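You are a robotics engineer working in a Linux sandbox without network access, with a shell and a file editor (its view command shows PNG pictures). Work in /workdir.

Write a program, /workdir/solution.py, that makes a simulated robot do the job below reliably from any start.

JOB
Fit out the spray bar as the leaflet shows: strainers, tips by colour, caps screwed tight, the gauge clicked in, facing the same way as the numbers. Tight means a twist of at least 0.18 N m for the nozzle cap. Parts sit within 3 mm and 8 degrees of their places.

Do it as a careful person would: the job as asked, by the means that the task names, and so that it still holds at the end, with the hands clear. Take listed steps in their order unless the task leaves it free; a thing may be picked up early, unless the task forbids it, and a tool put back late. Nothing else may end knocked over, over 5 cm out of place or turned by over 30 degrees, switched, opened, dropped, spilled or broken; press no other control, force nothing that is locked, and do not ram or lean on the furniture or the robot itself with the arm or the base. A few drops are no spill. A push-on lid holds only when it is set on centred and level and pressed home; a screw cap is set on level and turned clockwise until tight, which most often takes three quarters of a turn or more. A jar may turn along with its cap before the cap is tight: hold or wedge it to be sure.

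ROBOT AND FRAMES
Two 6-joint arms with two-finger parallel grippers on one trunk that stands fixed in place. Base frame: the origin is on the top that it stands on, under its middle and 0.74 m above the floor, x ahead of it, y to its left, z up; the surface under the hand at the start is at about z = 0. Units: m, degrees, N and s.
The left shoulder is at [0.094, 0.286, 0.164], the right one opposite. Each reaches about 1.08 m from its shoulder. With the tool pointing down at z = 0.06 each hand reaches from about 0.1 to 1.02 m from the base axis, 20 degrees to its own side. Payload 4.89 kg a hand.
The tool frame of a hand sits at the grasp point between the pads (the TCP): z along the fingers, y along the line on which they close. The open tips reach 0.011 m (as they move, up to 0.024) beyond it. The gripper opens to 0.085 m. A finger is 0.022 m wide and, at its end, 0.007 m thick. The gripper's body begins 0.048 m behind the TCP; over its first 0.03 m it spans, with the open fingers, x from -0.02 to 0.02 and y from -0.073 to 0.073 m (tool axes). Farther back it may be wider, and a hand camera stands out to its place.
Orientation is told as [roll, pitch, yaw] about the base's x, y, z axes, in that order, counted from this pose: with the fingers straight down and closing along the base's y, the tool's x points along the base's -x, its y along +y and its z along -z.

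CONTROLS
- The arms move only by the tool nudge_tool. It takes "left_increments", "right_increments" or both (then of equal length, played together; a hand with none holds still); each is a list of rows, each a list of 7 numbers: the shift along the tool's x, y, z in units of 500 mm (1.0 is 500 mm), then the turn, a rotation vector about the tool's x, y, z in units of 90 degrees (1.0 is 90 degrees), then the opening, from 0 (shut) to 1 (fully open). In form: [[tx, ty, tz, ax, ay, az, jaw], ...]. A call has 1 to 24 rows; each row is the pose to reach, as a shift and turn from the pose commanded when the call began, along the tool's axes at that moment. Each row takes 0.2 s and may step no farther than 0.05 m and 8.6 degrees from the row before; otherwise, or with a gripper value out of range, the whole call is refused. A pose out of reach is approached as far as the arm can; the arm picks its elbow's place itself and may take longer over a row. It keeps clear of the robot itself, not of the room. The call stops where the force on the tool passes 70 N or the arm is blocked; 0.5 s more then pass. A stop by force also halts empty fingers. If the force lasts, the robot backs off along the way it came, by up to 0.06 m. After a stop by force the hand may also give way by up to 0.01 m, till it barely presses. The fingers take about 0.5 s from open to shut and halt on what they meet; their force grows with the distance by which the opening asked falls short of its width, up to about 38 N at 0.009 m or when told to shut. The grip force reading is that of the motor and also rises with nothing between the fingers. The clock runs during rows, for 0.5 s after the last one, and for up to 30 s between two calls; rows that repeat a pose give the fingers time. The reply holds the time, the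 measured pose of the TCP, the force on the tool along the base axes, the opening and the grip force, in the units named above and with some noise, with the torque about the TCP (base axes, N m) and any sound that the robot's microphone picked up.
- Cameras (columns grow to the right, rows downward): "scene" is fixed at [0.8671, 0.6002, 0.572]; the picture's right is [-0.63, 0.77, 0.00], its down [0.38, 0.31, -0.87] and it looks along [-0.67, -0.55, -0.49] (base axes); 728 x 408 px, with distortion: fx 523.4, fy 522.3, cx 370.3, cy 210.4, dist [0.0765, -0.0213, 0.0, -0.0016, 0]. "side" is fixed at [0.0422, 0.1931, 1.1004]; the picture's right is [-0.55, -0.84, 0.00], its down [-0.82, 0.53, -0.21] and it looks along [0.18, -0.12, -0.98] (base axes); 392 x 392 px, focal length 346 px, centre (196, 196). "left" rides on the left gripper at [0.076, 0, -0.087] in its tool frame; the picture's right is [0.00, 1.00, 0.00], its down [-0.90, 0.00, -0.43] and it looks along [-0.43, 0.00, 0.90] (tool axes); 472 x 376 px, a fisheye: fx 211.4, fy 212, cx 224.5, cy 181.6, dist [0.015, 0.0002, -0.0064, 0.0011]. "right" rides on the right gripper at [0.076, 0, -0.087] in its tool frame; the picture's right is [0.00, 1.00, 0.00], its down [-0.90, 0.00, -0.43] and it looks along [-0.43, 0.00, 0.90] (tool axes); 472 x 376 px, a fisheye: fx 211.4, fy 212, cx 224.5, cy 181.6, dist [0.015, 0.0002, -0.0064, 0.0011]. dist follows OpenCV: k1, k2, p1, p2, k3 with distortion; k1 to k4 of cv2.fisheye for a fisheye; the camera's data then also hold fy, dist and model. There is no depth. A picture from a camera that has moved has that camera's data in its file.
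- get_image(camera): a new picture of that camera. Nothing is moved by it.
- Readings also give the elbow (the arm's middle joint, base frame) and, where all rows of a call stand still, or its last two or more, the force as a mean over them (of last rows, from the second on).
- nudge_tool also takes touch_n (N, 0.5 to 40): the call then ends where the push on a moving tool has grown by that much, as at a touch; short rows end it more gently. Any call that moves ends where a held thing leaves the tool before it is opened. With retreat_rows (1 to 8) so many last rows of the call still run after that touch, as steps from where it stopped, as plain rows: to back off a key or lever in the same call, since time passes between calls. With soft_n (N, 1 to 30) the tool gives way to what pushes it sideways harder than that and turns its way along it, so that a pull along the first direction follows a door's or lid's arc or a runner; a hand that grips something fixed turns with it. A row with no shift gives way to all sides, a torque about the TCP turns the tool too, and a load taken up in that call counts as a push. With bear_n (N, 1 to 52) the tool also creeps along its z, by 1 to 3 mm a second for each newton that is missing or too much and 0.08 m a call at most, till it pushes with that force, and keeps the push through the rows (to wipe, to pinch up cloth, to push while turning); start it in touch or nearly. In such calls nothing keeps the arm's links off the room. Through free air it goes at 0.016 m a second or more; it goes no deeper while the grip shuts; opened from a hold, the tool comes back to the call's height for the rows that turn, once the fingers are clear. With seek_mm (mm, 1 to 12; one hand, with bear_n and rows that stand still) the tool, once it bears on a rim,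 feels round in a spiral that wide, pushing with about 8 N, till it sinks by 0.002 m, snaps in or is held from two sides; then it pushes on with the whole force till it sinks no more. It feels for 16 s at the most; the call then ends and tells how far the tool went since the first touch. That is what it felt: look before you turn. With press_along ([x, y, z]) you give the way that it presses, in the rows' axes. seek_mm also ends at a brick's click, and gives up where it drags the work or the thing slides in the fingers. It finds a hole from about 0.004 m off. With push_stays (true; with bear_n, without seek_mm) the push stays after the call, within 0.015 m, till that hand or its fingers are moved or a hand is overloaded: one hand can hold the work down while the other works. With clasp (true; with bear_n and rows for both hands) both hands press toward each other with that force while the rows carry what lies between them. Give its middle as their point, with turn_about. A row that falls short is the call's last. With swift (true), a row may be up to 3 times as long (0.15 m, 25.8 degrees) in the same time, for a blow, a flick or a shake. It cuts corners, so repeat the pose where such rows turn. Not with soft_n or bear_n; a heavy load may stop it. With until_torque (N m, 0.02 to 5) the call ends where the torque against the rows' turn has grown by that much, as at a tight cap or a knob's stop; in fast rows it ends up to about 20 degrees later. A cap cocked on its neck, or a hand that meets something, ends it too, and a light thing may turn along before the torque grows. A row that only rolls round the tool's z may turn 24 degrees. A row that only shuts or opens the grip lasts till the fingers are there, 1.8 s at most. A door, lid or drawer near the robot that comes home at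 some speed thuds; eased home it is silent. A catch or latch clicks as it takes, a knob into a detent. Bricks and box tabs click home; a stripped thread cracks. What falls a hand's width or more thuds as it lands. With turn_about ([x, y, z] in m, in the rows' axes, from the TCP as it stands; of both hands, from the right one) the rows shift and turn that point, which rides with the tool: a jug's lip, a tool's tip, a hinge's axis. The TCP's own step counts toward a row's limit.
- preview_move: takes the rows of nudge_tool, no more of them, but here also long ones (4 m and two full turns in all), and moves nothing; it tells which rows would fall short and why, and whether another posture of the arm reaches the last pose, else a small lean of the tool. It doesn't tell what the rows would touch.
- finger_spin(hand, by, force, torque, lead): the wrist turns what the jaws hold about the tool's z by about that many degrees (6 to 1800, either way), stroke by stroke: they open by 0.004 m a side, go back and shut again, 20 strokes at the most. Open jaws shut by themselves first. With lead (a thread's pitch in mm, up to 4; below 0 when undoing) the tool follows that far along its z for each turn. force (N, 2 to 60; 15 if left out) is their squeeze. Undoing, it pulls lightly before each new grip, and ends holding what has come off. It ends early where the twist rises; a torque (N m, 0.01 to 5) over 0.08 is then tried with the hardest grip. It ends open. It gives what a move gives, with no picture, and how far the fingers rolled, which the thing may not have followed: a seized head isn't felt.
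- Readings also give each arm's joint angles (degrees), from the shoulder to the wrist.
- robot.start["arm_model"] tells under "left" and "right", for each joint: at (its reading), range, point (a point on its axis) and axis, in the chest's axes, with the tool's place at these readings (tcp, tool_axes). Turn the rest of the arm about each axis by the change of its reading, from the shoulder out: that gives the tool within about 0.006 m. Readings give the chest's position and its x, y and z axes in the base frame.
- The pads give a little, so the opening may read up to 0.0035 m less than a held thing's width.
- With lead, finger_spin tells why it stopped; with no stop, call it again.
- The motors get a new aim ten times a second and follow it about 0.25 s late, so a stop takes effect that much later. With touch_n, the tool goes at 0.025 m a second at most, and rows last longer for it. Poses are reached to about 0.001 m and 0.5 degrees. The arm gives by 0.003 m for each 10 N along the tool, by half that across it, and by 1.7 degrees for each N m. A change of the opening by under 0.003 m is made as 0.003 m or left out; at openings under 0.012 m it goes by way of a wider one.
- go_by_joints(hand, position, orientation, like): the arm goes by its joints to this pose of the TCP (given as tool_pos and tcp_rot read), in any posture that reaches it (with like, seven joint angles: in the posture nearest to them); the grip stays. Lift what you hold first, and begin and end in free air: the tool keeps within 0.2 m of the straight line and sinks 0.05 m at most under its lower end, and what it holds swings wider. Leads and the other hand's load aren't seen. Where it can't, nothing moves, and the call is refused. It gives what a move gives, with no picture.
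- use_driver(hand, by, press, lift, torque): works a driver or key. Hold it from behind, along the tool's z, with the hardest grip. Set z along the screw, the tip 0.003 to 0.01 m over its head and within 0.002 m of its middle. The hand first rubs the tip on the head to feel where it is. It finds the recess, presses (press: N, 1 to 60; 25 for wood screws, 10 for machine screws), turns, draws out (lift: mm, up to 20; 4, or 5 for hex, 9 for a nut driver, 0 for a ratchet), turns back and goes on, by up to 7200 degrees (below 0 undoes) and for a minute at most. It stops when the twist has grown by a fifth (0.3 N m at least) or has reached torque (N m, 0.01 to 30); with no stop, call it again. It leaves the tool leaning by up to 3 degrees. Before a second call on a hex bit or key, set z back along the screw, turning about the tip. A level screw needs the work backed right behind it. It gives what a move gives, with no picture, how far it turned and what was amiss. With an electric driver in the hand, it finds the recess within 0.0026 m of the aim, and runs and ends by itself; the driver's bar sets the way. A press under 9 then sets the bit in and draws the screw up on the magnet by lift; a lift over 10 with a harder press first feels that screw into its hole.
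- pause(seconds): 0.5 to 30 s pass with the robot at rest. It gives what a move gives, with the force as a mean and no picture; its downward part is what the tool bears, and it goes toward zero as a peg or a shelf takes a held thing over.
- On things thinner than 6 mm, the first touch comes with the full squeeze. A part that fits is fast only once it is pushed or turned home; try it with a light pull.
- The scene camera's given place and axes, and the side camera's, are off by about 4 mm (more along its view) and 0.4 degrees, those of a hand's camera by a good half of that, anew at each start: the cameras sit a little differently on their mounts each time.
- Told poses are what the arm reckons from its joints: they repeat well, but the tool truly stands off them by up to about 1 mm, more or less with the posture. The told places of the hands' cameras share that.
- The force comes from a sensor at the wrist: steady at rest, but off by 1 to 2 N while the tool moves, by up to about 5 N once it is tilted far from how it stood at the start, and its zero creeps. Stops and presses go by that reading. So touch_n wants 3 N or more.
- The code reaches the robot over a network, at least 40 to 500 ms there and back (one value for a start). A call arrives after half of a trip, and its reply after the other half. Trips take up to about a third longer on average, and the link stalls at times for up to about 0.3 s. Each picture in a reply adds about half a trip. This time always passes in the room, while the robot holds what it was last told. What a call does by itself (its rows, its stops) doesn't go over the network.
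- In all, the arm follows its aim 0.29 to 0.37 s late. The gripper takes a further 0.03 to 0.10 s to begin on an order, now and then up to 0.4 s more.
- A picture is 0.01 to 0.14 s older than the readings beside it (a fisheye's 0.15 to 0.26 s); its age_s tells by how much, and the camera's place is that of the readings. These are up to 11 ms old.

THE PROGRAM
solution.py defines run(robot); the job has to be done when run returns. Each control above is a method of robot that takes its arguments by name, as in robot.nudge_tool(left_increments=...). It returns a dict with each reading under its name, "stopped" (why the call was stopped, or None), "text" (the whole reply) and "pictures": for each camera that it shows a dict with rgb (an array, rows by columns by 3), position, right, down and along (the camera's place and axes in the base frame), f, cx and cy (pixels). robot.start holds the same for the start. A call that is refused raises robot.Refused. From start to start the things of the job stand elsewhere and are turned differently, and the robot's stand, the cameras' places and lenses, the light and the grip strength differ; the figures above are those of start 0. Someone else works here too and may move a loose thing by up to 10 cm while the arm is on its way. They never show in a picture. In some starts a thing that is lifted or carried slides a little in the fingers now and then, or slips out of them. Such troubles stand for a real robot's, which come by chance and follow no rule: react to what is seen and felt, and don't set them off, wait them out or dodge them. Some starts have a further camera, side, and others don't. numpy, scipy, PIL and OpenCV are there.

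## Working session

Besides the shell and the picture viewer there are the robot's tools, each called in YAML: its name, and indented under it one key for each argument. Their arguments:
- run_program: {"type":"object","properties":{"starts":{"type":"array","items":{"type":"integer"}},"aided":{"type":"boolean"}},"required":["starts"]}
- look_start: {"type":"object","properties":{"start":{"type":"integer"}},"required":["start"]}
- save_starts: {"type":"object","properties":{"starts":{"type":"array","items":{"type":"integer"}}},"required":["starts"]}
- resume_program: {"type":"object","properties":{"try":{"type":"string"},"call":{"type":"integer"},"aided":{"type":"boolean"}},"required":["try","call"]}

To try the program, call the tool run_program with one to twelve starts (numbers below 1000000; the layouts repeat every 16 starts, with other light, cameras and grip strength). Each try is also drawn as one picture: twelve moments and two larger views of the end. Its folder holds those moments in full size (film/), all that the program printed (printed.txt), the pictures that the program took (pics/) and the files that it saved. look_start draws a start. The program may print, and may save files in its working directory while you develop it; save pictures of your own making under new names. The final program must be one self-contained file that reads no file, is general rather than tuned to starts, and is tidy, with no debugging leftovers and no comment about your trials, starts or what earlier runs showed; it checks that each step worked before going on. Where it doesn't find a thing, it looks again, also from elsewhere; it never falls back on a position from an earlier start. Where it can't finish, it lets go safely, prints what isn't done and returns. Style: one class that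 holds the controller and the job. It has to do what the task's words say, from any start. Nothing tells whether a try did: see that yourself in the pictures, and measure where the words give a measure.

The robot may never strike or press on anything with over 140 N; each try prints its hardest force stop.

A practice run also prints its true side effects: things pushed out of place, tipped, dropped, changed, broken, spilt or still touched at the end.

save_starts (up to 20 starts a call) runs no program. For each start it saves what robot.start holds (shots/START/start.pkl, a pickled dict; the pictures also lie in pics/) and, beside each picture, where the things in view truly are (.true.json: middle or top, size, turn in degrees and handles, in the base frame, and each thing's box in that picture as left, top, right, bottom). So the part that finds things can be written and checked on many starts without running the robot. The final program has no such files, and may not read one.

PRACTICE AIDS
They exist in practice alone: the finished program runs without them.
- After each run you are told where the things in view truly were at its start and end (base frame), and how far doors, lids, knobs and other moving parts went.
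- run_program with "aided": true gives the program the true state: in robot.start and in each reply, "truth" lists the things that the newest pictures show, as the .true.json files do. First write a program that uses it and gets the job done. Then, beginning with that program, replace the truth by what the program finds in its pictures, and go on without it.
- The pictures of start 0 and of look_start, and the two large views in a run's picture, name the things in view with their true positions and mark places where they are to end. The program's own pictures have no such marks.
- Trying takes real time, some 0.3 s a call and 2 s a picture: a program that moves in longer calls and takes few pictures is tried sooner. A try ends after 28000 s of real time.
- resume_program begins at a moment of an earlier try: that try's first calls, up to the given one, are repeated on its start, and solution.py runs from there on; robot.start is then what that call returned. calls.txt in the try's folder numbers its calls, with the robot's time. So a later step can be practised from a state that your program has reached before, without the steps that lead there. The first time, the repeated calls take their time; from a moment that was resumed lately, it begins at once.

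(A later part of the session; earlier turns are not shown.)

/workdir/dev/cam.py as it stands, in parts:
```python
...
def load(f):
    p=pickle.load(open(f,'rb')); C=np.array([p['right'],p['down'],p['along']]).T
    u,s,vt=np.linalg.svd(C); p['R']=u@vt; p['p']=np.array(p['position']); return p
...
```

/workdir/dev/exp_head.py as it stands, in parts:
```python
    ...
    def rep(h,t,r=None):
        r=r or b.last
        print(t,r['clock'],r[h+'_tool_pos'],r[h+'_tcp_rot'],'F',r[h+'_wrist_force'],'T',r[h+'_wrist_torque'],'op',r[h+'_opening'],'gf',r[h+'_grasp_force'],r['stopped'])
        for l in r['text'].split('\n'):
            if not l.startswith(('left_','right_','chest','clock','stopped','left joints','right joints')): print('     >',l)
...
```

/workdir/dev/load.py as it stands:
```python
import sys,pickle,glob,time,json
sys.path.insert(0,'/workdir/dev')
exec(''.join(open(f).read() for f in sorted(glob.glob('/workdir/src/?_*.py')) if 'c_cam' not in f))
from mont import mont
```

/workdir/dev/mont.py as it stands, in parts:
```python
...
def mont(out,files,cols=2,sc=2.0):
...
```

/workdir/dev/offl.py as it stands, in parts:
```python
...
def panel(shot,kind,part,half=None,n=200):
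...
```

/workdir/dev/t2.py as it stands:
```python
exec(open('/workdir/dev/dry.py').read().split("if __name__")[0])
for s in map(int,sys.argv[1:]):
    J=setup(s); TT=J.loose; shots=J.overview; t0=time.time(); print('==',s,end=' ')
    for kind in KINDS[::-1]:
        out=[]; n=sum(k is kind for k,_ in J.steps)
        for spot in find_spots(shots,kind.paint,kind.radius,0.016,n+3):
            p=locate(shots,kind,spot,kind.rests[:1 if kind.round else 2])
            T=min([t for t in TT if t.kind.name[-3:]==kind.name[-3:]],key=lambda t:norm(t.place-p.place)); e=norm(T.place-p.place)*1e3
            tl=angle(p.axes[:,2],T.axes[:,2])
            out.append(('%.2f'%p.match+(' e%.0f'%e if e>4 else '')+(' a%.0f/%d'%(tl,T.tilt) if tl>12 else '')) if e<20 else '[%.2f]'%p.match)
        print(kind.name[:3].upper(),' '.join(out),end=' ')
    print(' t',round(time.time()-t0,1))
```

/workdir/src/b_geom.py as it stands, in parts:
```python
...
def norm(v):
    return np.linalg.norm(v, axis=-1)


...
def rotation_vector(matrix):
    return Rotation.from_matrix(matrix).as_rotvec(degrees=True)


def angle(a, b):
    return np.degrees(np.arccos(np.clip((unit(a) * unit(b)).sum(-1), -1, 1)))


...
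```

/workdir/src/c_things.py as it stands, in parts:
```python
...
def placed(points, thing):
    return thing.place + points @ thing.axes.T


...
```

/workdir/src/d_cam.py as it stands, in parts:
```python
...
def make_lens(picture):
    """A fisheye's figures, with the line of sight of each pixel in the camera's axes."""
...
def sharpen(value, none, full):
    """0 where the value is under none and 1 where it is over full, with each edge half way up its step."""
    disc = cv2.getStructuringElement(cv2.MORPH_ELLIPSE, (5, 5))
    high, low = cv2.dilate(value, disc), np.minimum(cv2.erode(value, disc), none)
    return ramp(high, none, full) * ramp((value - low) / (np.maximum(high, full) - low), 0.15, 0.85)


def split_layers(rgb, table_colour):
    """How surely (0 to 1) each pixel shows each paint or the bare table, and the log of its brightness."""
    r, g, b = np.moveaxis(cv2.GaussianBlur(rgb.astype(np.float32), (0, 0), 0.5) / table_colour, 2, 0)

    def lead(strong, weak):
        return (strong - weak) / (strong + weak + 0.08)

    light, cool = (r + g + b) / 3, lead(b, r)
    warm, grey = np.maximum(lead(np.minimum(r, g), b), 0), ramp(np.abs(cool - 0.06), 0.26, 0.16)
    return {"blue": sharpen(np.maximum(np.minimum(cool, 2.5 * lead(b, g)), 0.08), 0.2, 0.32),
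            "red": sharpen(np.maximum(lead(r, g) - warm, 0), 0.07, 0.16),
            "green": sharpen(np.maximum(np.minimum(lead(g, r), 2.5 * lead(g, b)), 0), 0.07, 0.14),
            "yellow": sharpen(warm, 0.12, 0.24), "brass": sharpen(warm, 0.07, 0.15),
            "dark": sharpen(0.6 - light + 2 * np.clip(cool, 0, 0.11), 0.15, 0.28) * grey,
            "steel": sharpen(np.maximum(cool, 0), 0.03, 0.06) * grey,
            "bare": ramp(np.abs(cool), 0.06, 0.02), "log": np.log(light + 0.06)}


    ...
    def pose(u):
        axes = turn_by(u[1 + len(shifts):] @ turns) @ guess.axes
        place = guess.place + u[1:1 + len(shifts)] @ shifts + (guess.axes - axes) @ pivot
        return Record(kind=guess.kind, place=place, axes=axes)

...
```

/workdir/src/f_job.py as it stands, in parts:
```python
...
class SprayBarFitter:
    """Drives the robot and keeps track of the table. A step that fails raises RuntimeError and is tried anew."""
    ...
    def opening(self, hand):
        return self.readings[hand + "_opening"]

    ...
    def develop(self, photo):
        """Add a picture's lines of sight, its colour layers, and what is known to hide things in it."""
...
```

View /workdir/v/a.png

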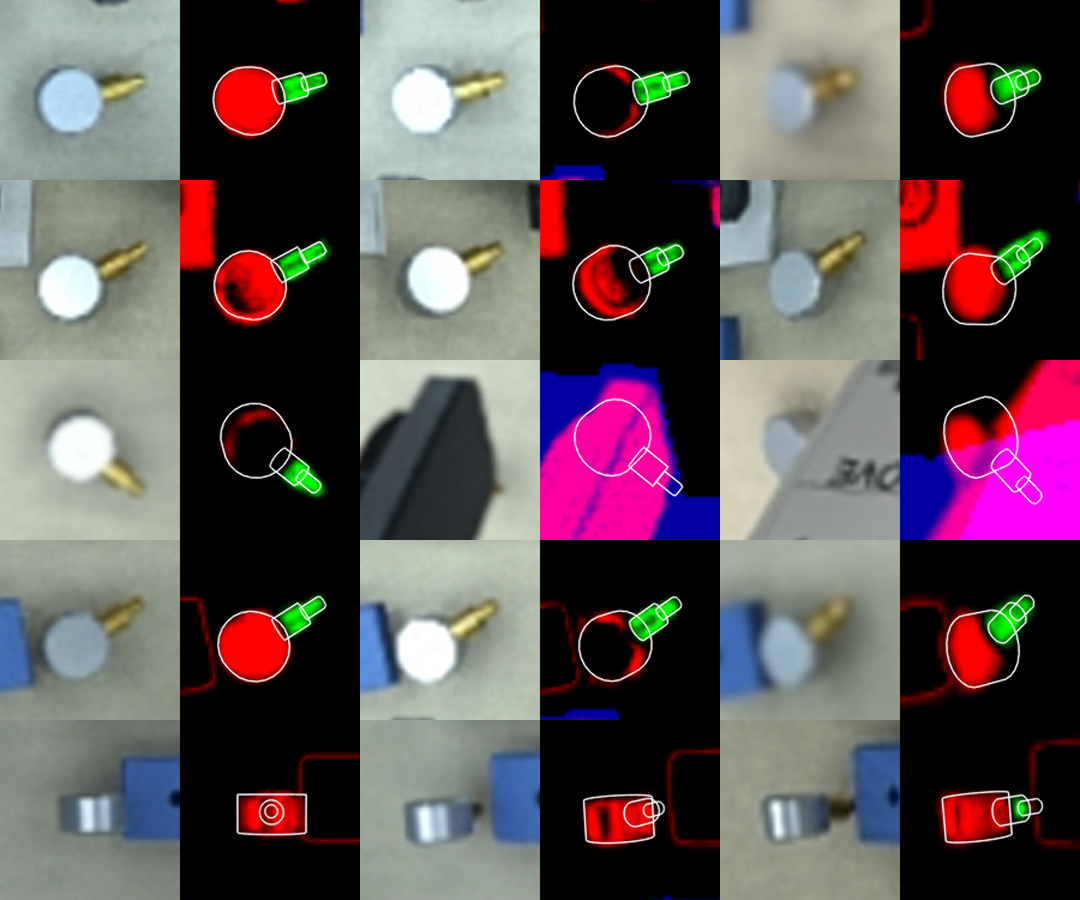

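```bash
cd /workdir && python3 - <<'E'
def sub(f,a,b,n=1):
    s=open(f).read(); assert a in s,(f,a); open(f,'w').write(s.replace(a,b,n))
sub('src/d_cam.py','sharpen(np.maximum(cool, 0), 0.03, 0.06) * grey','sharpen(np.maximum(cool, 0.3 * np.maximum(light - 1.06, 0)), 0.03, 0.06) * grey')
E
cat > dev/log.py <<'E'


# ======== development logging (not part of the final program)
import pickle, time, traceback, sys
LOG = open("log.txt", "w")
def mm(v): return "(" + " ".join("%.1f" % x for x in np.asarray(v) * 1e3) + ")"
class Dev(SprayBarFitter):
    def __init__(self, robot):
        self.n = 0; self.truth = []; self.t0 = time.time(); self.calls = 0; self.brief = []
        outer = self
        class Spy:
            start = robot.start; Refused = robot.Refused
            def __getattr__(s, name):
                def f(**k):
                    r = getattr(robot, name)(**k); outer.calls += 1
                    if name == "get_image":
                        t = r.get("truth"); outer.truth = (t if isinstance(t, list) else t["things"]) if t else []
                    else:
                        extra = [l for l in r["text"].split("\n") if not l.startswith(("left_", "right_", "chest", "clock", "stopped", "left joints", "right joints")) and l.strip()]
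                        h = k.get("hand") or ("left" if "left_increments" in k else "right")
                        if extra or r["stopped"]: outer.log("    >", (r["stopped"] or "")[:110], "|".join(extra)[:200], "F", r[h + "_wrist_force"], "op", r[h + "_opening"])
                    return r
                return f
        super().__init__(Spy())
        g = globals()
        def wrap(name, after):
            f = ORIG[name]
            def w(*a, **k):
                r = f(*a, **k); after(r, *a, **k); return r
            g[name] = w
        wrap("locate", lambda p, shots, kind, spot, tilts: len(shots) == 2 and self.log("  locate", kind.name, mm(p.place), "t%.0f h%.0f m%.2f" % (angle(p.axes[:, 2], UP), np.degrees(np.arctan2(p.axes[1, 2], p.axes[0, 2])), p.match), self.true(kind, p.place)))
        wrap("find_held", self.after_held)
        wrap("find_rim", lambda r, shots, guess: self.log("  rim", mm(r[0]), "m%.2f" % r[1], "d", mm(r[0] - guess)))
        wrap("find_upright", lambda p, shots, kind, place, rise: self.log("  upright", kind.name, mm(p.place), "m%.2f" % p.match, "d", mm(p.place - place), self.true(kind, p.place) if kind is not SOCKET else ""))
        wrap("face_dial", lambda r, shots, g: self.log("  dial", g.axes[:, 0].round(2), g.sure))
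    def log(self, *a):
        print("%5.0f c%d" % (self.readings["clock"], self.calls), *a, file=LOG, flush=True)
    def nearest(self, kind, place):
        T = [t for t in self.truth if t["name"] in ("nozzle strainer", "spray tip", "nozzle cap", "pressure gauge") and t["name"][-3:] == kind.name[-3:]]
        return min(T, key=lambda t: norm(np.array(t["centre"]) - place), default=None)
    def true(self, kind, place):
        t = self.nearest(kind, place)
        return "" if not t else "TRUE-est %s t%d y%d" % (mm(np.array(t["centre"]) - place), t["tilt"], t["yaw"])
    def after_held(self, new, shots, old):
        tool = shots[-1].tool; p = placed(new.place, tool); t = self.nearest(new.kind, p)
        self.log("  held d", mm(new.place - old.place), "turn", rotation_vector(new.axes @ old.axes.T).round(1), "m%.2f" % new.match, "tilt %.1f" % angle(tool.axes @ new.axes[:, 2], UP),
                 "" if not t else "TRUE-old(tool) %s t%d y%d" % (mm((np.array(t["centre"]) - tool.place) @ tool.axes - old.place), t["tilt"], t["yaw"]))
    def photograph(self, hand):
        p = super().photograph(hand); self.n += 1; p.number = self.n
        hold = p.hold and {**vars(p.hold), "kind": p.hold.kind.name}
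        pickle.dump(dict(vars(p), hold=hold, rgb=cv2.imencode(".png", p.rgb)[1], truth=self.truth, eye=self.eyes[hand], lens=(self.lenses[hand].focal, self.lenses[hand].centre, self.lenses[hand].bend),
                         fixtures=self.fixtures, seats=[(s.place, s.spheres) for s in self.seats]), open("p%03d.pk" % self.n, "wb"))
        return p
    def inspect(self, hand, pose, target):
        r = super().inspect(hand, pose, target)
        self.log("  inspect p%d-%d" % (self.n - 1, self.n), [((s.tool.place - pose.place) @ pose.axes * 1e3).round().astype(int).tolist() for s in r]); return r
    def take_stock(self, photos):
        super().take_stock(photos)
        self.log("stock p%d" % self.n, "eyes", [mm(self.eyes[h] - CAMERA_EYE) for h in HANDS], "socket", mm(self.seats[4].place), " ".join("%s%s%.2f" % (p.kind.name[:3], (p.place[:2] * 1e3).astype(int).tolist(), p.match) for p in self.loose))
    def plan(self, part, seat, clutter, last=None):
        pl = super().plan(part, seat, clutter, last); h = pl.pick.hold
        self.log("  plan", pl.hand, "c%.1f(%.1f %.1f %.1f) lean%d w%.0f" % (pl.cost, pl.pick.cost, pl.put.cost, h.cost, h.lean, h.width * 1e3), "tilt %.0f>%.0f" % (angle(pl.pick.axes[:, 2], -UP), angle(pl.put.axes[:, 2], -UP)),
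                 "" if pl.goal.seat else "STAGE %s t%.0f" % (mm(pl.goal.place), angle(pl.goal.axes[:, 2], UP))); return pl
    def close_on(self, hand, pick):
        try: super().close_on(hand, pick)
        finally: self.log("  closed op %.1f" % (self.opening(hand) * 1e3), "off", mm(self.tool(hand).place - pick.place))
    def lower(self, hand, goal, *a, **k):
        r = super().lower(hand, goal, *a, **k); self.log("  lowered short %.1f" % (r * 1e3), "F", self.readings[hand + "_wrist_force"]); return r
    def click_home(self, hand, *a):
        z = self.tool(hand).place[2]; r = super().click_home(hand, *a); self.log("  click", r, "went %.1f" % ((z - self.tool(hand).place[2]) * 1e3)); return r
    def attempt(self, kind, seat, number):
        self.log("==", kind.name, [s is seat for s in self.seats].index(True) + 1, "try", number, "real %.0f" % (time.time() - self.t0))
        return super().attempt(kind, seat, number)
    def setback(self, why):
        self.log("!! SETBACK", str(why)[:200]); self.brief.append(str(why)[:60])
ORIG = {n: globals()[n] for n in ("locate", "find_held", "find_rim", "find_upright", "face_dial")}
def run(robot):
    job = Dev(robot)
    try: job.run()
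    except Exception: job.log(traceback.format_exc()); print(traceback.format_exc()[-600:])
    job.log("END real %.0f" % (time.time() - job.t0), "left", len(job.steps)); print("left", len(job.steps), "setbacks", len(job.brief))
E
cat > dev/build.sh <<'E'
#!/bin/sh
cd /workdir; cat src/?_*.py > solution.py; [ "$1" = final ] || cat dev/log.py >> solution.py; python3 -m py_compile solution.py && wc -l solution.py
E
chmod +x dev/build.sh; dev/build.sh; python3 -m pyflakes solution.py 2>&1 | head;  OMP_NUM_THREADS=1 python3 dev/t2.py 2 9 11 15 3 0| cut -c1-40
```

```text
1350 solution.py
python3.13: No module named pyflakes
== 2 GAU 0.97 [0.74] CAP 0.97 0.95 0.96 
== 9 GAU [0.33] 0.91 CAP 0.94 0.93 e11 0
== 11 GAU [0.32] 0.91 CAP 0.97 e4 0.93 0
== 15 GAU [0.36] 0.95 CAP 0.96 0.95 0.95
== 3 GAU [0.73] 0.89 CAP 0.97 0.97 0.96 
== 0 GAU [0.82] 0.98 CAP 0.96 0.96 0.94 
```

run_program:
  starts: [0,1,8]
  aided: true

```text
start 0: the program ran to its end; ended at 1253 s after 480 calls; force stops 0; side effects: none; picture: runs/011_start0/film.png
truly, at the start (base frame, m): nozzle strainer middle [0.185, 0.381, 0.012], turned -31.0 degrees; spray tip middle [0.345, 0.271, 0.018], turned -90.0 degrees; nozzle strainer middle [0.396, 0.356, 0.012], turned 11.0 degrees; spray tip middle [0.321, 0.422, 0.009], turned 70.0 degrees; nozzle strainer middle [0.156, 0.131, 0.012], turned 176.0 degrees; spray tip middle [0.42, 0.239, 0.012], turned 71.0 degrees; nozzle strainer middle [0.182, 0.234, 0.012], turned 30.0 degrees; spray tip middle [0.495, 0.237, 0.012], turned 176.0 degrees; nozzle cap middle [0.182, -0.168, 0.01], turned 21.0 degrees; nozzle cap middle [0.199, -0.384, 0.018], turned -96.0 degrees; nozzle cap middle [0.277, -0.344, 0.018], turned -85.0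 degrees; nozzle cap middle [0.259, -0.403, 0.018], turned -74.0 degrees; pressure gauge middle [0.449, -0.082, 0.011], turned 140.0 degrees; leaflet middle [0.641, 0.008, 0.133], turned -89.0 degrees; black tip block middle [0.345, 0.295, 0.006], turned -90.0 degrees; white strainer block middle [0.255, 0.295, 0.007], turned -90.0 degrees
truly, at the end (base frame, m): nozzle strainer middle [0.3, -0.11, 0.066], turned 150.0 degrees; spray tip middle [0.3, 0.085, 0.084], turned -61.0 degrees; nozzle strainer middle [0.3, 0.085, 0.066], turned -78.0 degrees; spray tip middle [0.3, 0.02, 0.084], turned 25.0 degrees; nozzle strainer middle [0.3, 0.02, 0.066], turned 72.0 degrees; spray tip middle [0.3, -0.045, 0.084], turned -140.0 degrees; nozzle strainer middle [0.3, -0.045, 0.066], turned -105.0 degrees; spray tip middle [0.3, -0.11, 0.084], turned 26.0 degrees; nozzle cap middle [0.3, 0.02, 0.074], turned 11.0 degrees; nozzle cap middle [0.3, 0.085, 0.074], turned -115.0 degrees; nozzle cap middle [0.3, -0.045, 0.074], turned -140.0 degrees; nozzle cap middle [0.3, -0.11, 0.074], turned 3.0 degrees; pressure gauge middle [0.3, -0.172, 0.095], turned -90.0 degrees; blue gauge block middle [0.425, -0.32, 0.011], turned -90.0 degrees; black tip block middle [0.345, 0.295, 0.006], turned -90.0 degrees; white kitting board middle [0.238, -0.364, 0.006], turned -107.0 degrees
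left 0 setbacks 2

start 1: the program ran to its end; ended at 1103 s after 387 calls; force stops 0; side effects: none; picture: runs/011_start1/film.png
truly, at the start (base frame, m): nozzle strainer middle [0.27, 0.512, 0.012], turned 139.0 degrees; spray tip middle [0.422, 0.351, 0.012], turned -45.0 degrees; nozzle strainer middle [0.106, 0.229, 0.012], turned -84.0 degrees; spray tip middle [0.349, 0.537, 0.012], turned 14.0 degrees; nozzle strainer middle [0.255, 0.321, 0.017], turned -90.0 degrees; spray tip middle [0.345, 0.273, 0.018], turned -90.0 degrees; nozzle strainer middle [0.191, 0.201, 0.012], turned -171.0 degrees; spray tip middle [0.398, 0.276, 0.012], turned 114.0 degrees; nozzle cap middle [0.216, -0.163, 0.018], turned 6.0 degrees; nozzle cap middle [0.191, -0.369, 0.01], turned -118.0 degrees; nozzle cap middle [0.282, -0.177, 0.018], turned -95.0 degrees; nozzle cap middle [0.259, -0.372, 0.01], turned 94.0 degrees; pressure gauge middle [0.488, -0.341, 0.011], turned 169.0 degrees; leaflet middle [0.539, 0.056, 0.133], turned -89.0 degrees; black tip block middle [0.345, 0.345, 0.006], turned -90.0 degrees; blue gauge block middle [0.425, -0.27, 0.011], turned -90.0 degrees
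truly, at the end (base frame, m): spray tip middle [0.3, 0.136, 0.084], turned -151.0 degrees; nozzle strainer middle [0.3, -0.059, 0.066], turned -89.0 degrees; spray tip middle [0.3, 0.07, 0.084], turned -166.0 degrees; nozzle strainer middle [0.3, 0.136, 0.066], turned -149.0 degrees; spray tip middle [0.3, 0.005, 0.084], turned 31.0 degrees; nozzle strainer middle [0.3, 0.07, 0.066], turned -89.0 degrees; spray tip middle [0.3, -0.06, 0.084], turned 54.0 degrees; nozzle cap middle [0.3, 0.135, 0.074], turned -11.0 degrees; nozzle cap middle [0.3, 0.07, 0.074], turned 146.0 degrees; nozzle cap middle [0.3, 0.005, 0.074], turned 105.0 degrees; nozzle cap middle [0.3, -0.06, 0.074], turned 180.0 degrees; pressure gauge middle [0.488, -0.341, 0.011], turned 169.0 degrees; black tip block middle [0.345, 0.345, 0.006], turned -90.0 degrees; blue gauge block middle [0.425, -0.27, 0.011], turned -90.0 degrees; white strainer block middle [0.255, 0.345, 0.007], turned -90.0 degrees
Stopped: the gauge could not be fitted. Not done: gauge 5
left 1 setbacks 10

start 8: the program ran to its end; ended at 2672 s after 1148 calls; force stops 0; side effects: none; picture: runs/011_start8/film.png
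truly, at the start (base frame, m): nozzle strainer middle [0.23, 0.435, 0.012], turned 106.0 degrees; spray tip middle [0.424, 0.256, 0.012], turned 7.0 degrees; nozzle strainer middle [0.195, 0.229, 0.012], turned -72.0 degrees; spray tip middle [0.521, 0.311, 0.012], turned -25.0 degrees; nozzle strainer middle [0.255, 0.271, 0.017], turned -90.0 degrees; spray tip middle [0.409, 0.084, 0.012], turned -44.0 degrees; nozzle strainer middle [0.118, 0.073, 0.012], turned 54.0 degrees; spray tip middle [0.414, 0.332, 0.012], turned -66.0 degrees; nozzle cap middle [0.098, -0.229, 0.01], turned -54.0 degrees; nozzle cap middle [0.317, -0.46, 0.01], turned -135.0 degrees; nozzle cap middle [0.305, -0.274, 0.018], turned -41.0 degrees; nozzle cap middle [0.326, -0.351, 0.018], turned -57.0 degrees; pressure gauge middle [0.409, -0.181, 0.011], turned 99.0 degrees; leaflet middle [0.578, 0.011, 0.133], turned -87.0 degrees; black tip block middle [0.345, 0.295, 0.006], turned -90.0 degrees; blue gauge block middle [0.425, -0.32, 0.011], turned -90.0 degrees
truly, at the end (base frame, m): nozzle strainer middle [0.3, -0.11, 0.066], turned 152.0 degrees; spray tip middle [0.3, 0.085, 0.084], turned 66.0 degrees; nozzle strainer middle [0.3, -0.045, 0.066], turned -132.0 degrees; spray tip middle [0.3, 0.02, 0.084], turned -152.0 degrees; nozzle strainer middle [0.3, 0.085, 0.066], turned -59.0 degrees; spray tip middle [0.3, -0.044, 0.084], turned -179.0 degrees; nozzle strainer middle [0.3, 0.02, 0.066], turned -26.0 degrees; spray tip middle [0.301, -0.11, 0.084], turned 143.0 degrees; nozzle cap middle [0.3, 0.085, 0.074], turned 20.0 degrees; nozzle cap middle [0.3, -0.11, 0.074], turned -58.0 degrees; nozzle cap middle [0.3, 0.02, 0.074], turned 88.0 degrees; nozzle cap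 middle [0.3, -0.045, 0.074], turned 49.0 degrees; pressure gauge middle [0.186, -0.04, 0.011], turned -180.0 degrees; blue gauge block middle [0.425, -0.32, 0.011], turned -90.0 degrees; black tip block middle [0.345, 0.295, 0.006], turned -90.0 degrees; white kitting board middle [0.295, -0.32, 0.006], turned -90.0 degrees
Stopped: the gauge could not be fitted. Not done: gauge 5
left 1 setbacks 23
```

```bash
cd /workdir; cut -c1-210 runs/011_start0/log.txt | sed -n '1,14p;50,92p'; echo ...; tail -42 runs/011_start0/log.txt | cut -c1-230
```

```text
   21 c12 stock p4 eyes ['(-2.1 2.7 2.8)', '(-0.8 -1.3 3.8)'] socket (300.0 -172.9 74.5) gau[449, -82]0.97 cap[200, -385]0.97 cap[182, -168]0.97 cap[277, -344]0.94 cap[259, -403]0.94 gre[419, 238]0.82 yel[320, 
   21 c12 == strainer 1 try 0 real 40
   21 c12   plan left c0.4(0.3 0.1 0.0) lean10 w21 tilt 10>10 
   38 c16   inspect p5-6 [[-12, -41, -58], [-13, 40, -60]]
   38 c16   locate strainer (395.9 355.9 12.0) t0 h0 m0.95 TRUE-est (0.1 0.1 0.0) t0 y11
   38 c16   plan left c0.4(0.3 0.1 0.0) lean10 w21 tilt 10>10 
   47 c19   closed op 20.0 off (-0.2 0.0 -0.0)
   55 c24   inspect p7-8 [[-14, 40, -59], [-12, -60, -60]]
   55 c24   held d (-1.1 -0.1 -0.7) turn [-0.   0.6 -0. ] m0.98 tilt 0.8 TRUE-old(tool) (0.2 -0.5 0.1) t0 y-79
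   55 c24   rim (300.2 85.2 74.3) m0.60 d (0.2 1.1 -0.2)
   59 c27     > stopped in row 18 (left hand): the force on the tool changed by as much as was asked; the commanded pose now l  F [-0.8, -0.9, 0.7] op 0.02
   63 c27   lowered short 5.3 F [-0.8, -0.9, 0.7]
   70 c33   inspect p9-10 [[-14, -40, -60], [-13, 40, -60]]
   70 c33   upright mounted strainer (299.6 84.9 65.5) m0.95 d (-0.7 -0.2 -0.2) TRUE-est (0.4 0.1 0.5) t0 y-76
  182 c90   plan left c4.0(2.7 1.2 0.0) lean-40 w21 tilt 40>40 
  190 c93   closed op 20.0 off (0.7 -0.5 -0.1)
  202 c99   inspect p27-28 [[-22, 40, -58], [-21, -40, -57]]
  202 c99   held d (-2.0 0.2 0.5) turn [-0.1 -0.9  0.1] m0.94 tilt 1.0 TRUE-old(tool) (-0.5 -0.2 0.4) t0 y149
  202 c99   rim (299.8 -110.2 73.6) m0.50 d (-0.2 0.8 -0.9)
  206 c102     > stopped in row 7 (left hand): the force on the tool changed by as much as was asked; the commanded pose now li  F [1.1, 0.2, -1.7] op 0.02
  208 c102   lowered short 19.0 F [1.1, 0.2, -1.7]
  214 c107   inspect p29-30 [[-22, -40, -57], [-21, 40, -57]]
  214 c107   held d (-0.4 -0.2 0.7) turn [ 0.2  0.3 -0.1] m0.94 tilt 0.4 TRUE-old(tool) (2.5 0.0 -0.4) t1 y149
  214 c107   rim (300.1 -110.0 73.8) m0.51 d (0.1 1.0 -0.7)
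  218 c110     > stopped in row 18 (left hand): the force on the tool changed by as much as was asked; the commanded pose now l  F [0.6, -0.6, -0.2] op 0.02
  222 c110   lowered short 6.9 F [0.6, -0.6, -0.2]
  229 c116   inspect p31-32 [[-21, 39, -58], [-21, -39, -58]]
  229 c116   upright mounted strainer (299.9 -110.0 65.8) m0.96 d (-0.2 -0.0 0.7) TRUE-est (0.1 0.0 0.2) t0 y150
  229 c116 == red tip 1 try 0 real 314
  229 c116   plan left c0.6(0.6 0.1 0.0) lean10 w13 tilt 10>10 
  236 c120   inspect p33-34 [[-14, -40, -61], [-13, 40, -60]]
  236 c120   locate red tip (344.8 270.9 11.9) t180 h180 m0.97 TRUE-est (0.2 0.1 6.1) t0 y-90
  236 c120   plan left c8.6(7.3 0.3 1.0) lean-120 w21 tilt 60>12 STAGE (410.0 120.0 9.1) t108
  243 c124   inspect p35-36 [[16, 41, -67], [-7, -40, -85]]
  243 c124   locate red tip (344.7 270.5 18.1) t0 h0 m0.99 TRUE-est (0.3 0.5 -0.1) t0 y-90
  243 c124   plan left c2.2(2.2 0.1 0.0) lean10 w13 tilt 10>10 
  250 c128   inspect p37-38 [[-13, 40, -61], [-13, -40, -59]]
  250 c128   locate red tip (344.8 271.0 11.9) t180 h-180 m0.97 TRUE-est (0.2 -0.0 6.1) t0 y-90
  250 c128   plan left c8.6(7.3 0.3 1.0) lean-120 w21 tilt 60>12 STAGE (410.0 120.0 9.1) t108
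  257 c132   inspect p39-40 [[-6, -40, -85], [15, 40, -67]]
  257 c132   locate red tip (344.6 270.5 18.1) t0 h0 m0.99 TRUE-est (0.4 0.5 -0.1) t0 y-90
  257 c132   plan left c2.2(2.2 0.1 0.0) lean10 w13 tilt 10>10 
  257 c132 !! SETBACK the red tip isn't seen clearly
  262 c134 == red tip 1 try 1 real 351
  262 c134   plan left c0.6(0.5 0.1 0.0) lean10 w13 tilt 10>10 
  267 c138   inspect p41-42 [[-13, 40, -60], [-13, -40, -60]]
  267 c138   locate red tip (344.5 271.0 11.9) t180 h-180 m0.97 TRUE-est (0.5 -0.0 6.1) t0 y-90
  267 c138   plan left c8.6(7.4 0.3 1.0) lean-120 w21 tilt 60>12 STAGE (410.0 120.0 9.1) t108
  274 c142   inspect p43-44 [[-7, -40, -85], [16, 40, -68]]
  274 c142   locate red tip (344.8 270.5 18.1) t0 h0 m0.98 TRUE-est (0.2 0.5 -0.1) t0 y-90
  274 c142   plan left c2.2(2.1 0.1 0.0) lean10 w13 tilt 10>10 
  281 c146   inspect p45-46 [[-13, 41, -59], [-13, -40, -60]]
  281 c146   locate red tip (345.2 270.7 18.0) t0 h0 m0.97 TRUE-est (-0.2 0.3 -0.0) t0 y-90
  281 c146   plan left c0.8(0.7 0.1 0.0) lean10 w13 tilt 10>10 
  289 c149   closed op 13.1 off (-0.4 0.4 -0.2)
  295 c154   inspect p47-48 [[-14, 40, -60], [-13, -40, -60]]
  295 c154   held d (-1.6 0.2 -0.5) turn [-0.2 -2.9 -0. ] m0.93 tilt 2.9 TRUE-old(tool) (0.2 -0.2 -0.4) t0 y-60
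...
 1038 c413     > stopped in row 23 (right hand): the force on the tool changed by as much as was asked; the commanded pose now   F [-1.4, -0.9, 1.9] op 0.034
 1044 c413   lowered short 6.1 F [-1.4, -0.9, 1.9]
 1051 c418   inspect p109-110 [[-10, -40, -58], [-10, 60, -59]]
 1051 c418   held d (0.2 -0.1 -0.3) turn [-0.   0.4 -0. ] m0.90 tilt 0.6 TRUE-old(tool) (-0.7 0.2 1.6) t1 y16
 1051 c418   upright mounted tip (301.0 -109.4 84.0) m0.96 d (1.1 1.6 0.2) TRUE-est (-0.0 -0.6 0.0) t0 y25
 1054 c421     > stopped in row 20 (right hand): the force on the tool changed by as much as was asked; the commanded pose now   F [-0.9, -1.5, 0.7] op 0.034
 1059 c421   lowered short 9.2 F [-0.9, -1.5, 0.7]
 1066 c426   inspect p111-112 [[-10, -40, -58], [-10, 60, -60]]
 1066 c426   held d (0.3 0.1 -0.6) turn [-0.2 -0.2 -0.1] m0.90 tilt 0.5 TRUE-old(tool) (-0.7 -0.4 1.1) t0 y16
 1066 c426   upright mounted tip (301.1 -109.2 83.9) m0.96 d (1.1 1.7 0.1) TRUE-est (-0.1 0.2 0.1) t0 y26
 1075 c430     > stopped in row 2 (right hand): the force on the tool changed by as much as was asked; the commanded pose now l  F [-1.9, -1.0, 1.7] op 0.034
 1077 c430   lowered short 2.4 F [-1.9, -1.0, 1.7]
 1085 c436   inspect p113-114 [[-15, -40, -60], [-14, 39, -60]]
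 1085 c436   upright mounted cap (300.3 -110.3 80.6) m0.84 d (-0.7 -1.2 1.5) TRUE-est (-0.3 0.3 -1.6) t0 y16
 1093 c439   closed op 34.0 off (-0.3 0.1 1.1)
 1093 c440     >  fingers rolled: 720.0|strokes: 5 F [0.0, -1.2, -0.5] op 0.0508
 1135 c441     > the twist at the wrist rose to the torque asked for fingers rolled: 376.0|strokes: 5 F [-0.3, -2.1, -0.7] op 0.0513
 1184 c443 == gauge 5 try 0 real 1541
 1184 c443   plan right c4.4(1.6 2.5 0.4) lean-60 w40 tilt 30>61 
 1193 c448   inspect p115-116 [[-20, -40, -59], [-20, 40, -59]]
 1193 c448   locate gauge (449.5 -80.9 10.9) t90 h51 m0.93 TRUE-est (-0.5 -1.1 0.1) t90 y140
 1193 c448   dial [ 0.  0. -1.] True
 1193 c448   plan right c4.5(0.8 2.5 1.2) lean-60 w40 tilt 30>61 
 1201 c451   closed op 38.9 off (0.0 -0.2 0.1)
 1212 c457   inspect p117-118 [[-7, 44, -55], [-7, -38, -54]]
 1212 c457   held d (0.0 0.0 0.0) turn [0. 0. 0.] m0.00 tilt 0.0 TRUE-old(tool) (-0.7 -0.6 0.9) t1 y-90
 1212 c457   upright socket (301.9 -171.6 74.4) m0.91 d (1.9 1.3 -0.1) 
 1216 c460     > stopped in row 6 (right hand): the force on the tool changed by as much as was asked; the commanded pose now l  F [-4.1, 0.7, -0.1] op 0.0389
 1218 c460   lowered short 13.7 F [-4.1, 0.7, -0.1]
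 1224 c465   inspect p119-120 [[-7, 42, -54], [-6, -37, -55]]
 1224 c465   held d (0.0 0.0 0.0) turn [0. 0. 0.] m0.00 tilt 0.0 TRUE-old(tool) (-0.6 -0.1 1.0) t1 y-90
 1224 c465   upright socket (302.1 -171.9 74.4) m0.90 d (2.1 1.0 -0.1) 
 1227 c468     > stopped in row 4 (right hand): the force on the tool changed by as much as was asked; the commanded pose now l  F [-2.7, 2.2, 0.3] op 0.0389
 1229 c468   lowered short 15.4 F [-2.7, 2.2, 0.3]
 1235 c473   inspect p121-122 [[-7, 42, -56], [-7, -37, -54]]
 1235 c473   held d (0.0 0.0 0.0) turn [0. 0. 0.] m0.00 tilt 0.2 TRUE-old(tool) (-0.8 0.3 1.1) t1 y-89
 1235 c473   upright socket (301.9 -171.8 74.4) m0.90 d (2.0 1.1 -0.1) 
 1239 c476     > stopped in row 8 (right hand): the force on the tool changed by as much as was asked; the commanded pose now l  F [-3.2, 1.5, 0.5] op 0.0389
 1241 c476   lowered short 11.1 F [-3.2, 1.5, 0.5]
 1241 c477     > stopped in row 22 (right hand): the force on the tool changed by as much as was asked; the commanded pose now  heard: snap F [-2.0, -0.6, 0.6] op 0.0389
 1246 c477   click True went 9.7
 1253 c480 END real 1643 left 0
```

```bash
cd /workdir && grep -h "SETBACK\|END" runs/011_start*/log.txt | cut -c1-150; grep -A14 "== gauge 5 try 0" runs/011_start1/log.txt | cut -c1-200;  grep -A32 "== gauge 5 try 0" runs/011_start8/log.txt | cut -c1-200
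```

```text
  257 c132 !! SETBACK the red tip isn't seen clearly
  711 c326 !! SETBACK the cap doesn't go in
 1253 c480 END real 1643 left 0
 1039 c350 !! SETBACK the right hand finds no clear way
 1045 c354 !! SETBACK the right hand finds no clear way
 1052 c358 !! SETBACK the right hand finds no clear way
 1058 c362 !! SETBACK the right hand finds no clear way
 1065 c366 !! SETBACK the right hand finds no clear way
 1071 c370 !! SETBACK the right hand finds no clear way
 1078 c374 !! SETBACK the right hand finds no clear way
 1084 c378 !! SETBACK the right hand finds no clear way
 1091 c382 !! SETBACK the right hand finds no clear way
 1097 c386 !! SETBACK the right hand finds no clear way
 1102 c387 END real 1357 left 1
  250 c121 !! SETBACK the strainer doesn't go in
  346 c167 !! SETBACK the strainer doesn't go in
  434 c213 !! SETBACK the strainer doesn't go in
  792 c386 !! SETBACK the cap doesn't go in
 1022 c459 !! SETBACK the cap doesn't go in
 1110 c501 !! SETBACK the cap doesn't go in
 1210 c546 !! SETBACK the cap doesn't go in
 1310 c591 !! SETBACK the cap doesn't go in
 1408 c636 !! SETBACK the cap doesn't go in
 1497 c678 !! SETBACK the cap doesn't go in
 1584 c720 !! SETBACK the cap doesn't go in
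 1684 c765 !! SETBACK the cap doesn't go in
 1784 c810 !! SETBACK the cap doesn't go in
 2307 c954 !! SETBACK the gauge doesn't go in
 2339 c970 !! SETBACK the gauge isn't where it was seen
 2382 c993 !! SETBACK no gauge is found
 2422 c1015 !! SETBACK no gauge is found
 2463 c1037 !! SETBACK no gauge is found
 2504 c1059 !! SETBACK no gauge is found
 2544 c1081 !! SETBACK no gauge is found
 2584 c1103 !! SETBACK no gauge is found
 2625 c1125 !! SETBACK no gauge is found
 2665 c1147 !! SETBACK no gauge is found
 2672 c1148 END real 3596 left 1
 1036 c348 == gauge 5 try 0 real 1284
 1036 c348   plan right c3.9(0.6 2.3 1.1) lean-60 w40 tilt 30>60 
 1039 c350 !! SETBACK the right hand finds no clear way
 1044 c352 == gauge 5 try 1 real 1292
 1044 c352   plan right c3.9(0.6 2.3 1.1) lean-60 w40 tilt 30>60 
 1045 c354 !! SETBACK the right hand finds no clear way
 1050 c356 == gauge 5 try 2 real 1298
 1050 c356   plan right c3.9(0.6 2.3 1.1) lean-60 w40 tilt 30>60 
 1052 c358 !! SETBACK the right hand finds no clear way
 1057 c360 == gauge 5 try 3 real 1305
 1057 c360   plan right c3.9(0.6 2.3 1.1) lean-60 w40 tilt 30>60 
 1058 c362 !! SETBACK the right hand finds no clear way
 1063 c364 == gauge 5 try 4 real 1311
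 1063 c364   plan right c3.9(0.6 2.3 1.1) lean-60 w40 tilt 30>60 
 1065 c366 !! SETBACK the right hand finds no clear way
 2246 c921 == gauge 5 try 0 real 2972
 2246 c921   plan right c5.2(0.6 3.4 1.2) lean-60 w40 tilt 30>61 
 2252 c925   inspect p215-216 [[2, 40, -80], [-9, -39, -59]]
 2252 c925   locate gauge (409.3 -181.6 10.9) t90 h9 m0.97 TRUE-est (-0.3 0.6 0.1) t90 y99
 2252 c925   dial [ 0.  0. -1.] True
 2252 c925   plan right c5.2(0.6 3.4 1.2) lean-60 w40 tilt 30>61 
 2262 c928   closed op 38.9 off (0.0 -0.4 0.8)
 2274 c934   inspect p217-218 [[-23, -37, -55], [-23, 43, -54]]
 2274 c934   held d (0.0 -0.2 1.0) turn [ 0.4 -1.7 -0.6] m0.97 tilt 1.6 TRUE-old(tool) (-0.2 -0.5 0.1) t1 y-90
 2274 c934   upright socket (302.2 -172.1 72.7) m0.92 d (3.4 1.0 -1.8) 
 2278 c937     > stopped in row 4 (right hand): the force on the tool changed by as much as was asked; the commanded pose now l  F [-1.0, 5.5, 1.6] op 0.0389
 2280 c937   lowered short 15.4 F [-1.0, 5.5, 1.6]
 2286 c942   inspect p219-220 [[-24, 42, -55], [-23, -37, -56]]
 2286 c942   held d (-0.1 -0.0 0.3) turn [ 0.  -0.3 -0.1] m0.97 tilt 0.3 TRUE-old(tool) (-0.2 -0.1 -0.1) t2 y-90
 2286 c942   upright socket (301.9 -171.9 73.0) m0.92 d (3.0 1.1 -1.5) 
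 2290 c945     > stopped in row 5 (right hand): the force on the tool changed by as much as was asked; the commanded pose now l  F [-0.7, 5.7, 1.2] op 0.0389
 2292 c945   lowered short 15.0 F [-0.7, 5.7, 1.2]
 2299 c950   inspect p221-222 [[-22, 43, -55], [-23, -37, -55]]
 2299 c950   held d (-0.1 0.0 0.1) turn [-0.   0.4  0.1] m0.97 tilt 0.7 TRUE-old(tool) (0.4 -0.2 -1.2) t2 y-90
 2299 c950   upright socket (302.3 -172.1 73.1) m0.92 d (3.4 0.9 -1.4) 
 2303 c953     > stopped in row 6 (right hand): the force on the tool changed by as much as was asked; the commanded pose now l  F [-1.3, 5.1, 1.3] op 0.0389
 2305 c953   lowered short 15.1 F [-1.3, 5.1, 1.3]
 2307 c954 !! SETBACK the gauge doesn't go in
 2319 c960   inspect p223-224 [[-10, -20, -59], [-10, 60, -59]]
 2319 c960   held d (0.1 0.0 -0.1) turn [-0.1  0.   0.1] m0.96 tilt 89.9 TRUE-old(tool) (0.9 -0.0 -0.9) t92 y-180
 2323 c963     > stopped in row 13 (right hand): the force on the tool changed by as much as was asked; the commanded pose now   F [0.0, 3.3, 0.5] op 0.0389
 2326 c963   lowered short 0.2 F [0.0, 3.3, 0.5]
 2330 c965 == gauge 5 try 1 real 3114
 2330 c965   plan right c4.2(2.0 1.8 0.4) lean-50 w40 tilt 40>52 
 2339 c970   inspect p225-226 [[-21, 40, -58], [-22, -40, -57]]
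 2339 c970   locate gauge (164.1 -52.5 30.5) t90 h-123 m0.56 TRUE-est (21.9 12.5 -19.5) t90 y-180
 2339 c970   locate gauge (167.3 -63.4 26.2) t89 h-115 m0.54 TRUE-est (18.7 23.4 -15.2) t90 y-180
 2339 c970 !! SETBACK the gauge isn't where it was seen
```

```bash
cd /workdir && cat > dev/rep.py <<'E'
exec(open('/workdir/dev/offl.py').read())
import re
KN={k.name:k for k in KINDS}
_J=SprayBarFitter.__new__(SprayBarFitter); _lens={}
def shot(run,n,hold='same'):
    d=pickle.load(open(f'/workdir/runs/{run}/p{n:03d}.pk','rb')); rgb=cv2.imdecode(d['rgb'],1)
    f,c,b=d['lens']; key=(run,d['side'])
    if key not in _lens: _lens[key]=make_lens(dict(rgb=rgb,f=f[0],fy=f[1],cx=c[0],cy=c[1],dist=b[:-1][::-1]))
    _J.lenses={d['side']:_lens[key]}; _J.eyes={d['side']:d['eye']}; _J.fixtures=d['fixtures']; _J.seats=[Record(place=p,spheres=s) for p,s in d['seats']]
    h=d['hold'] and Record(**{**d['hold'],'kind':KN[d['hold']['kind']]})
    s=_J.develop(Record(side=d['side'],rgb=rgb,tool=d['tool'],opening=d['opening'],body=d['body'],hold=h)); s.truth=d['truth']; s.seats=_J.seats
    return s
def truth_of(s,kind,place):
    T=[t for t in s.truth if t['name'] in ("nozzle strainer","spray tip","nozzle cap","pressure gauge") and t['name'][-3:]==kind.name[-3:]]
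    return min(T,key=lambda t:norm(np.array(t['centre'])-place),default=None)
def inhand(s):
    return Record(kind=s.hold.kind,place=placed(s.hold.place,s.tool),axes=s.tool.axes@s.hold.axes)
def events(run,word):
    L=open(f'/workdir/runs/{run}/log.txt').read().split('\n'); out=[]; n=None
    for l in L:
        m=re.search(r'inspect p(\d+)-',l)
        if m: n=int(m[1])
        if word in l: out.append((n,l))
    return out
E
grep -h "plan\|held\|lowered\|rim\|upright mounted [st]\|==" runs/011_start8/log.txt | grep -v "^--" | awk '{$1="";$2="";print}' | cut -c1-120 | sed 's/TRUE-old(tool)/T/; s/upright mounted/U/' | grep -A3 "held" | grep -v "^--\|==\|plan" | paste -sd' ' | sed 's/  held d/\n/g' | sed 's/turn//; s/  */ /g; s/F \[[^]]*\]//; s/lowered//' | cut -c1-190 | awk 'NR%2==0' | head -40
```

```text
 (-0.2 0.2 -0.1) [-0. 1.9 0. ] m0.94 tilt 1.7 T (0.5 0.5 0.6) t0 y-60 rim (300.4 84.5 74.4) m0.48 d (-0.7 0.5 -0.1)  short 5.9  U strainer (300.4 84.7 63.6) m0.94 d (0.0 0.3 -2.0) TRUE-est (
 (-0.1 0.0 0.1) [ 0. -0.1 0. ] m0.99 tilt 0.3 T (1.0 -0.1 1.0) t0 y-36 rim (300.4 19.8 74.4) m0.44 d (-0.1 0.8 -0.1)  short 3.5  U strainer (299.9 19.7 64.6) m0.96 d (-0.5 -0.2 -1.1) TRUE-es
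 (-1.8 0.0 -0.1) [ 0.1 -0.6 -0.1] m0.96 tilt 0.6 T (-0.3 -0.7 -0.5) t0 y91 rim (301.4 -110.0 74.2) m0.33 d (2.0 1.1 -0.3)  short 19.8  
 (-0.3 0.0 0.6) [ 0.1 0.4 -0. ] m0.96 tilt 0.6 T (2.1 0.1 -1.2) t1 y91 rim (301.6 -110.1 74.0) m0.33 d (2.2 0.9 -0.5)  short 20.8  
 (-1.4 -0.0 -0.4) [-0. -2.4 0. ] m0.98 tilt 2.5 T (-0.1 -0.4 -0.4) t0 y-179 rim (301.0 -109.7 74.0) m0.53 d (1.6 1.3 -0.5)  short 20.3  
 (-0.1 -0.0 0.0) [ 0. 0.2 -0. ] m0.98 tilt 0.4 T (1.4 0.5 0.1) t2 y-179 rim (301.2 -109.8 74.1) m0.54 d (1.8 1.2 -0.4)  short 20.8  
 (-1.3 -0.0 -0.4) [ 0.1 -1.8 -0. ] m0.98 tilt 1.9 T (-0.0 -0.2 0.5) t1 y166 rim (300.9 -109.8 74.1) m0.54 d (1.5 1.2 -0.4)  short 20.3  
 (-0.1 -0.0 0.1) [ 0.1 -0.3 -0. ] m0.98 tilt 0.2 T (0.9 0.1 1.1) t2 y166 rim (300.8 -109.6 73.6) m0.49 d (1.4 1.4 -0.9)  short 21.6  
 (-1.0 0.0 -0.1) [ 0. -2. 0.] m0.97 tilt 2.0 T (-0.1 -0.4 1.0) t1 y151 rim (300.8 -109.6 73.5) m0.52 d (1.4 1.4 -1.0)  short 20.1  
 (-1.3 0.0 -0.5) [-0.1 1.2 -0. ] m0.96 tilt 1.0 T (-0.1 -0.1 0.1) t0 y65 U strainer (300.0 84.4 65.7) m0.97 d (-1.1 0.5 -0.1) TRUE-est (-0.0 0.6 0.3) t0 y-59  short 1.1  U tip (301.2 84.4 83
 (-0.5 0.0 -0.2) [-0. -0.6 0. ] m0.96 tilt 0.3 T (0.9 -0.8 0.7) t0 y-179 U strainer (299.9 -45.6 65.3) m0.97 d (-0.1 0.4 -0.5) TRUE-est (0.1 0.6 0.7) t0 y-132  short 1.5  U tip (300.4 -45.2 
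 (-0.6 0.0 -0.2) [-0. 0.6 0.1] m0.98 tilt 0.7 T (-0.8 0.0 -0.1) t0 y155 U tip (301.1 84.5 83.7) m0.98 d (-0.0 0.6 -0.1) TRUE-est (-0.1 0.5 0.3) t0 y66  short 4.3  
 (0.1 -0.1 -0.2) [-0.1 0.3 0. ] m0.98 tilt 0.2 T (0.3 -0.2 0.2) t1 y155 U tip (300.6 85.9 83.8) m0.98 d (-0.5 1.9 -0.0) TRUE-est (-0.6 0.1 0.2) t0 y66  short 3.7  
 (0.4 -0.1 -1.0) [-0.1 2.6 -0. ] m0.96 tilt 2.7 T (0.2 0.1 1.1) t0 y34 U tip (300.6 85.3 83.8) m0.97 d (-0.5 1.4 -0.0) TRUE-est (-0.6 -0.3 0.2) t0 y66  short 1.8  
 (0.4 0.1 -0.2) [-0.1 -1.7 -0.1] m0.94 tilt 1.4 T (-0.0 -0.2 0.5) t3 y93 U tip (301.3 21.1 83.3) m0.91 d (0.8 2.2 -0.5) TRUE-est (-0.3 -0.1 0.7) t0 y-160  short 6.0  
 (0.3 -0.1 -0.2) [ 0.1 -0.3 0.1] m0.94 tilt 0.3 T (-0.9 -0.9 1.5) t5 y34  short 3.1  
 (0.2 -0.0 -0.5) [0. 1. 0.] m0.96 tilt 0.9 T (-0.0 -0.0 0.7) t2 y94 U tip (301.3 20.5 84.1) m0.93 d (0.7 1.5 0.3) TRUE-est (-0.3 0.5 -0.1) t0 y-157  short 5.9  
 (0.2 -0.0 -0.1) [-0. -0.2 0. ] m0.96 tilt 0.2 T (-0.6 0.3 1.1) t2 y-146  short 2.1  
 (0.1 0.1 -0.3) [0. 0.3 0. ] m0.96 tilt 0.5 T (-0.7 -0.1 0.3) t1 y-86 U tip (301.2 20.8 83.7) m0.93 d (0.6 1.8 -0.1) TRUE-est (-0.2 0.2 0.3) t1 y-155  short 5.4  
 (0.3 -0.1 -0.2) [0. 0.5 0. ] m0.96 tilt 0.6 T (-0.6 -0.3 0.9) t2 y35  short 2.3  
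 (0.1 0.1 -0.3) [0. 0.7 0. ] m0.96 tilt 0.6 T (0.0 0.3 -0.1) t2 y95 U tip (300.5 20.8 83.8) m0.93 d (0.0 1.8 -0.0) TRUE-est (0.5 0.2 0.2) t0 y-154  short 3.8  
 (0.2 -0.1 0.0) [ 0. -0. 0.] m0.96 tilt 0.1 T (-0.1 0.5 0.3) t2 y-144  short 1.4  
 (0.0 0.1 -0.1) [ 0. -0.1 0. ] m0.96 tilt 0.1 T (-0.5 0.4 1.0) t0 y-83 U tip (301.2 20.7 83.7) m0.92 d (0.7 1.7 -0.1) TRUE-est (-0.2 -0.7 0.3) t1 y-153  short 5.3  
 (0.2 -0.0 -0.0) [ 0.1 -0. 0. ] m0.96 tilt 0.1 T (0.3 0.4 1.1) t1 y-38  short 1.2  
 (0.1 0.1 -0.2) [ 0. -0.2 0. ] m0.96 tilt 0.1 T (0.2 0.1 1.1) t1 y21 U tip (300.3 21.3 84.1) m0.92 d (-0.3 2.3 0.3) TRUE-est (-0.3 -0.3 -0.1) t0 y-154  short 8.2  
 (0.1 -0.0 0.0) [ 0.1 -0. -0. ] m0.96 tilt 0.3 T (-0.6 -0.5 0.8) t2 y-54  short 1.2  
 (0.1 0.0 -0.3) [-0. 0.6 0.1] m0.96 tilt 0.4 T (-0.2 -0.1 -0.3) t2 y6 U tip (300.9 20.8 83.8) m0.94 d (0.4 1.8 0.0) TRUE-est (0.1 0.2 0.2) t0 y-156  short 5.8  
 (0.2 -0.0 -0.0) [0. 0.4 0. ] m0.95 tilt 0.3 T (-0.3 -0.4 0.6) t2 y127  short 1.4  
 (0.0 0.0 -0.1) [-0. -0.3 0. ] m0.96 tilt 0.3 T (0.4 -0.1 0.2) t1 y-173 U tip (300.9 20.7 84.0) m0.93 d (0.3 1.7 0.2) TRUE-est (0.1 0.3 0.0) t0 y-156  short 5.2  
 (0.2 -0.1 -0.0) [0.1 0.3 0. ] m0.95 tilt 0.5 T (-0.1 0.6 1.2) t0 y-52  short 1.1  
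 (0.0 0.0 -0.2) [0. 0.3 0. ] m0.96 tilt 0.3 T (0.4 -0.2 -0.1) t0 y8 U tip (301.1 20.4 84.1) m0.92 d (0.5 1.4 0.3) TRUE-est (-0.1 -0.4 -0.1) t0 y-154  short 3.9  
 (0.2 -0.1 -0.0) [0.1 0.1 0. ] m0.96 tilt 0.1 T (0.6 -0.5 0.7) t0 y54  short 0.6  
 (0.1 0.0 -0.2) [-0. 0. 0.] m0.96 tilt 0.3 T (0.1 0.2 1.1) t0 y114 U tip (301.2 20.1 84.2) m0.93 d (0.7 1.1 0.4) TRUE-est (-0.2 -0.1 -0.2) t0 y-151  short 0.7  
 (-0.1 -0.0 0.1) [-0. 0.6 -0. ] m0.92 tilt 0.5 T (-0.5 -0.4 0.7) t1 y63 U tip (301.3 -44.4 83.6) m0.91 d (1.3 1.7 -0.2) TRUE-est (-0.3 -0.6 0.4) t0 y-179  short 0.5  
 (0.0 -0.2 1.0) [ 0.4 -1.7 -0.6] m0.97 tilt 1.6 T (-0.2 -0.5 0.1) t1 y-90  short 15.4  
 (-0.1 0.0 0.1) [-0. 0.4 0.1] m0.97 tilt 0.7 T (0.4 -0.2 -1.2) t2 y-90  short 15.1  
```

```bash
cd /workdir && cat > dev/t7.py <<'E'
exec(open('/workdir/dev/rep.py').read())
ims=[]
for run,ns in (('011_start0',(7,27,47,109,117)),('011_start8',(217,))):
    for n in ns:
        s=shot(run,n); p=inhand(s); t=truth_of(s,p.kind,p.place); s.hand=s.fingers
        ims.append(panel(s,p.kind,p,n=240))
s=shot('011_start0',117); ims.append(panel(s,SOCKET,Record(place=np.array([0.3,-0.172,0.0745]),axes=np.eye(3)),n=240))
s=shot('011_start8',217); ims.append(panel(s,SOCKET,Record(place=np.array([0.3,-0.172,0.0745]),axes=np.eye(3)),n=240))
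s=shot('011_start0',35); ims.append(panel(s,TIPS['red'],Record(place=np.array([0.345,0.271,0.018]),axes=np.eye(3)),n=240))
mont('v/a.png',ims,3,1.0)
E
OMP_NUM_THREADS=1 python3 dev/t7.py
```

```text
(no output)
```

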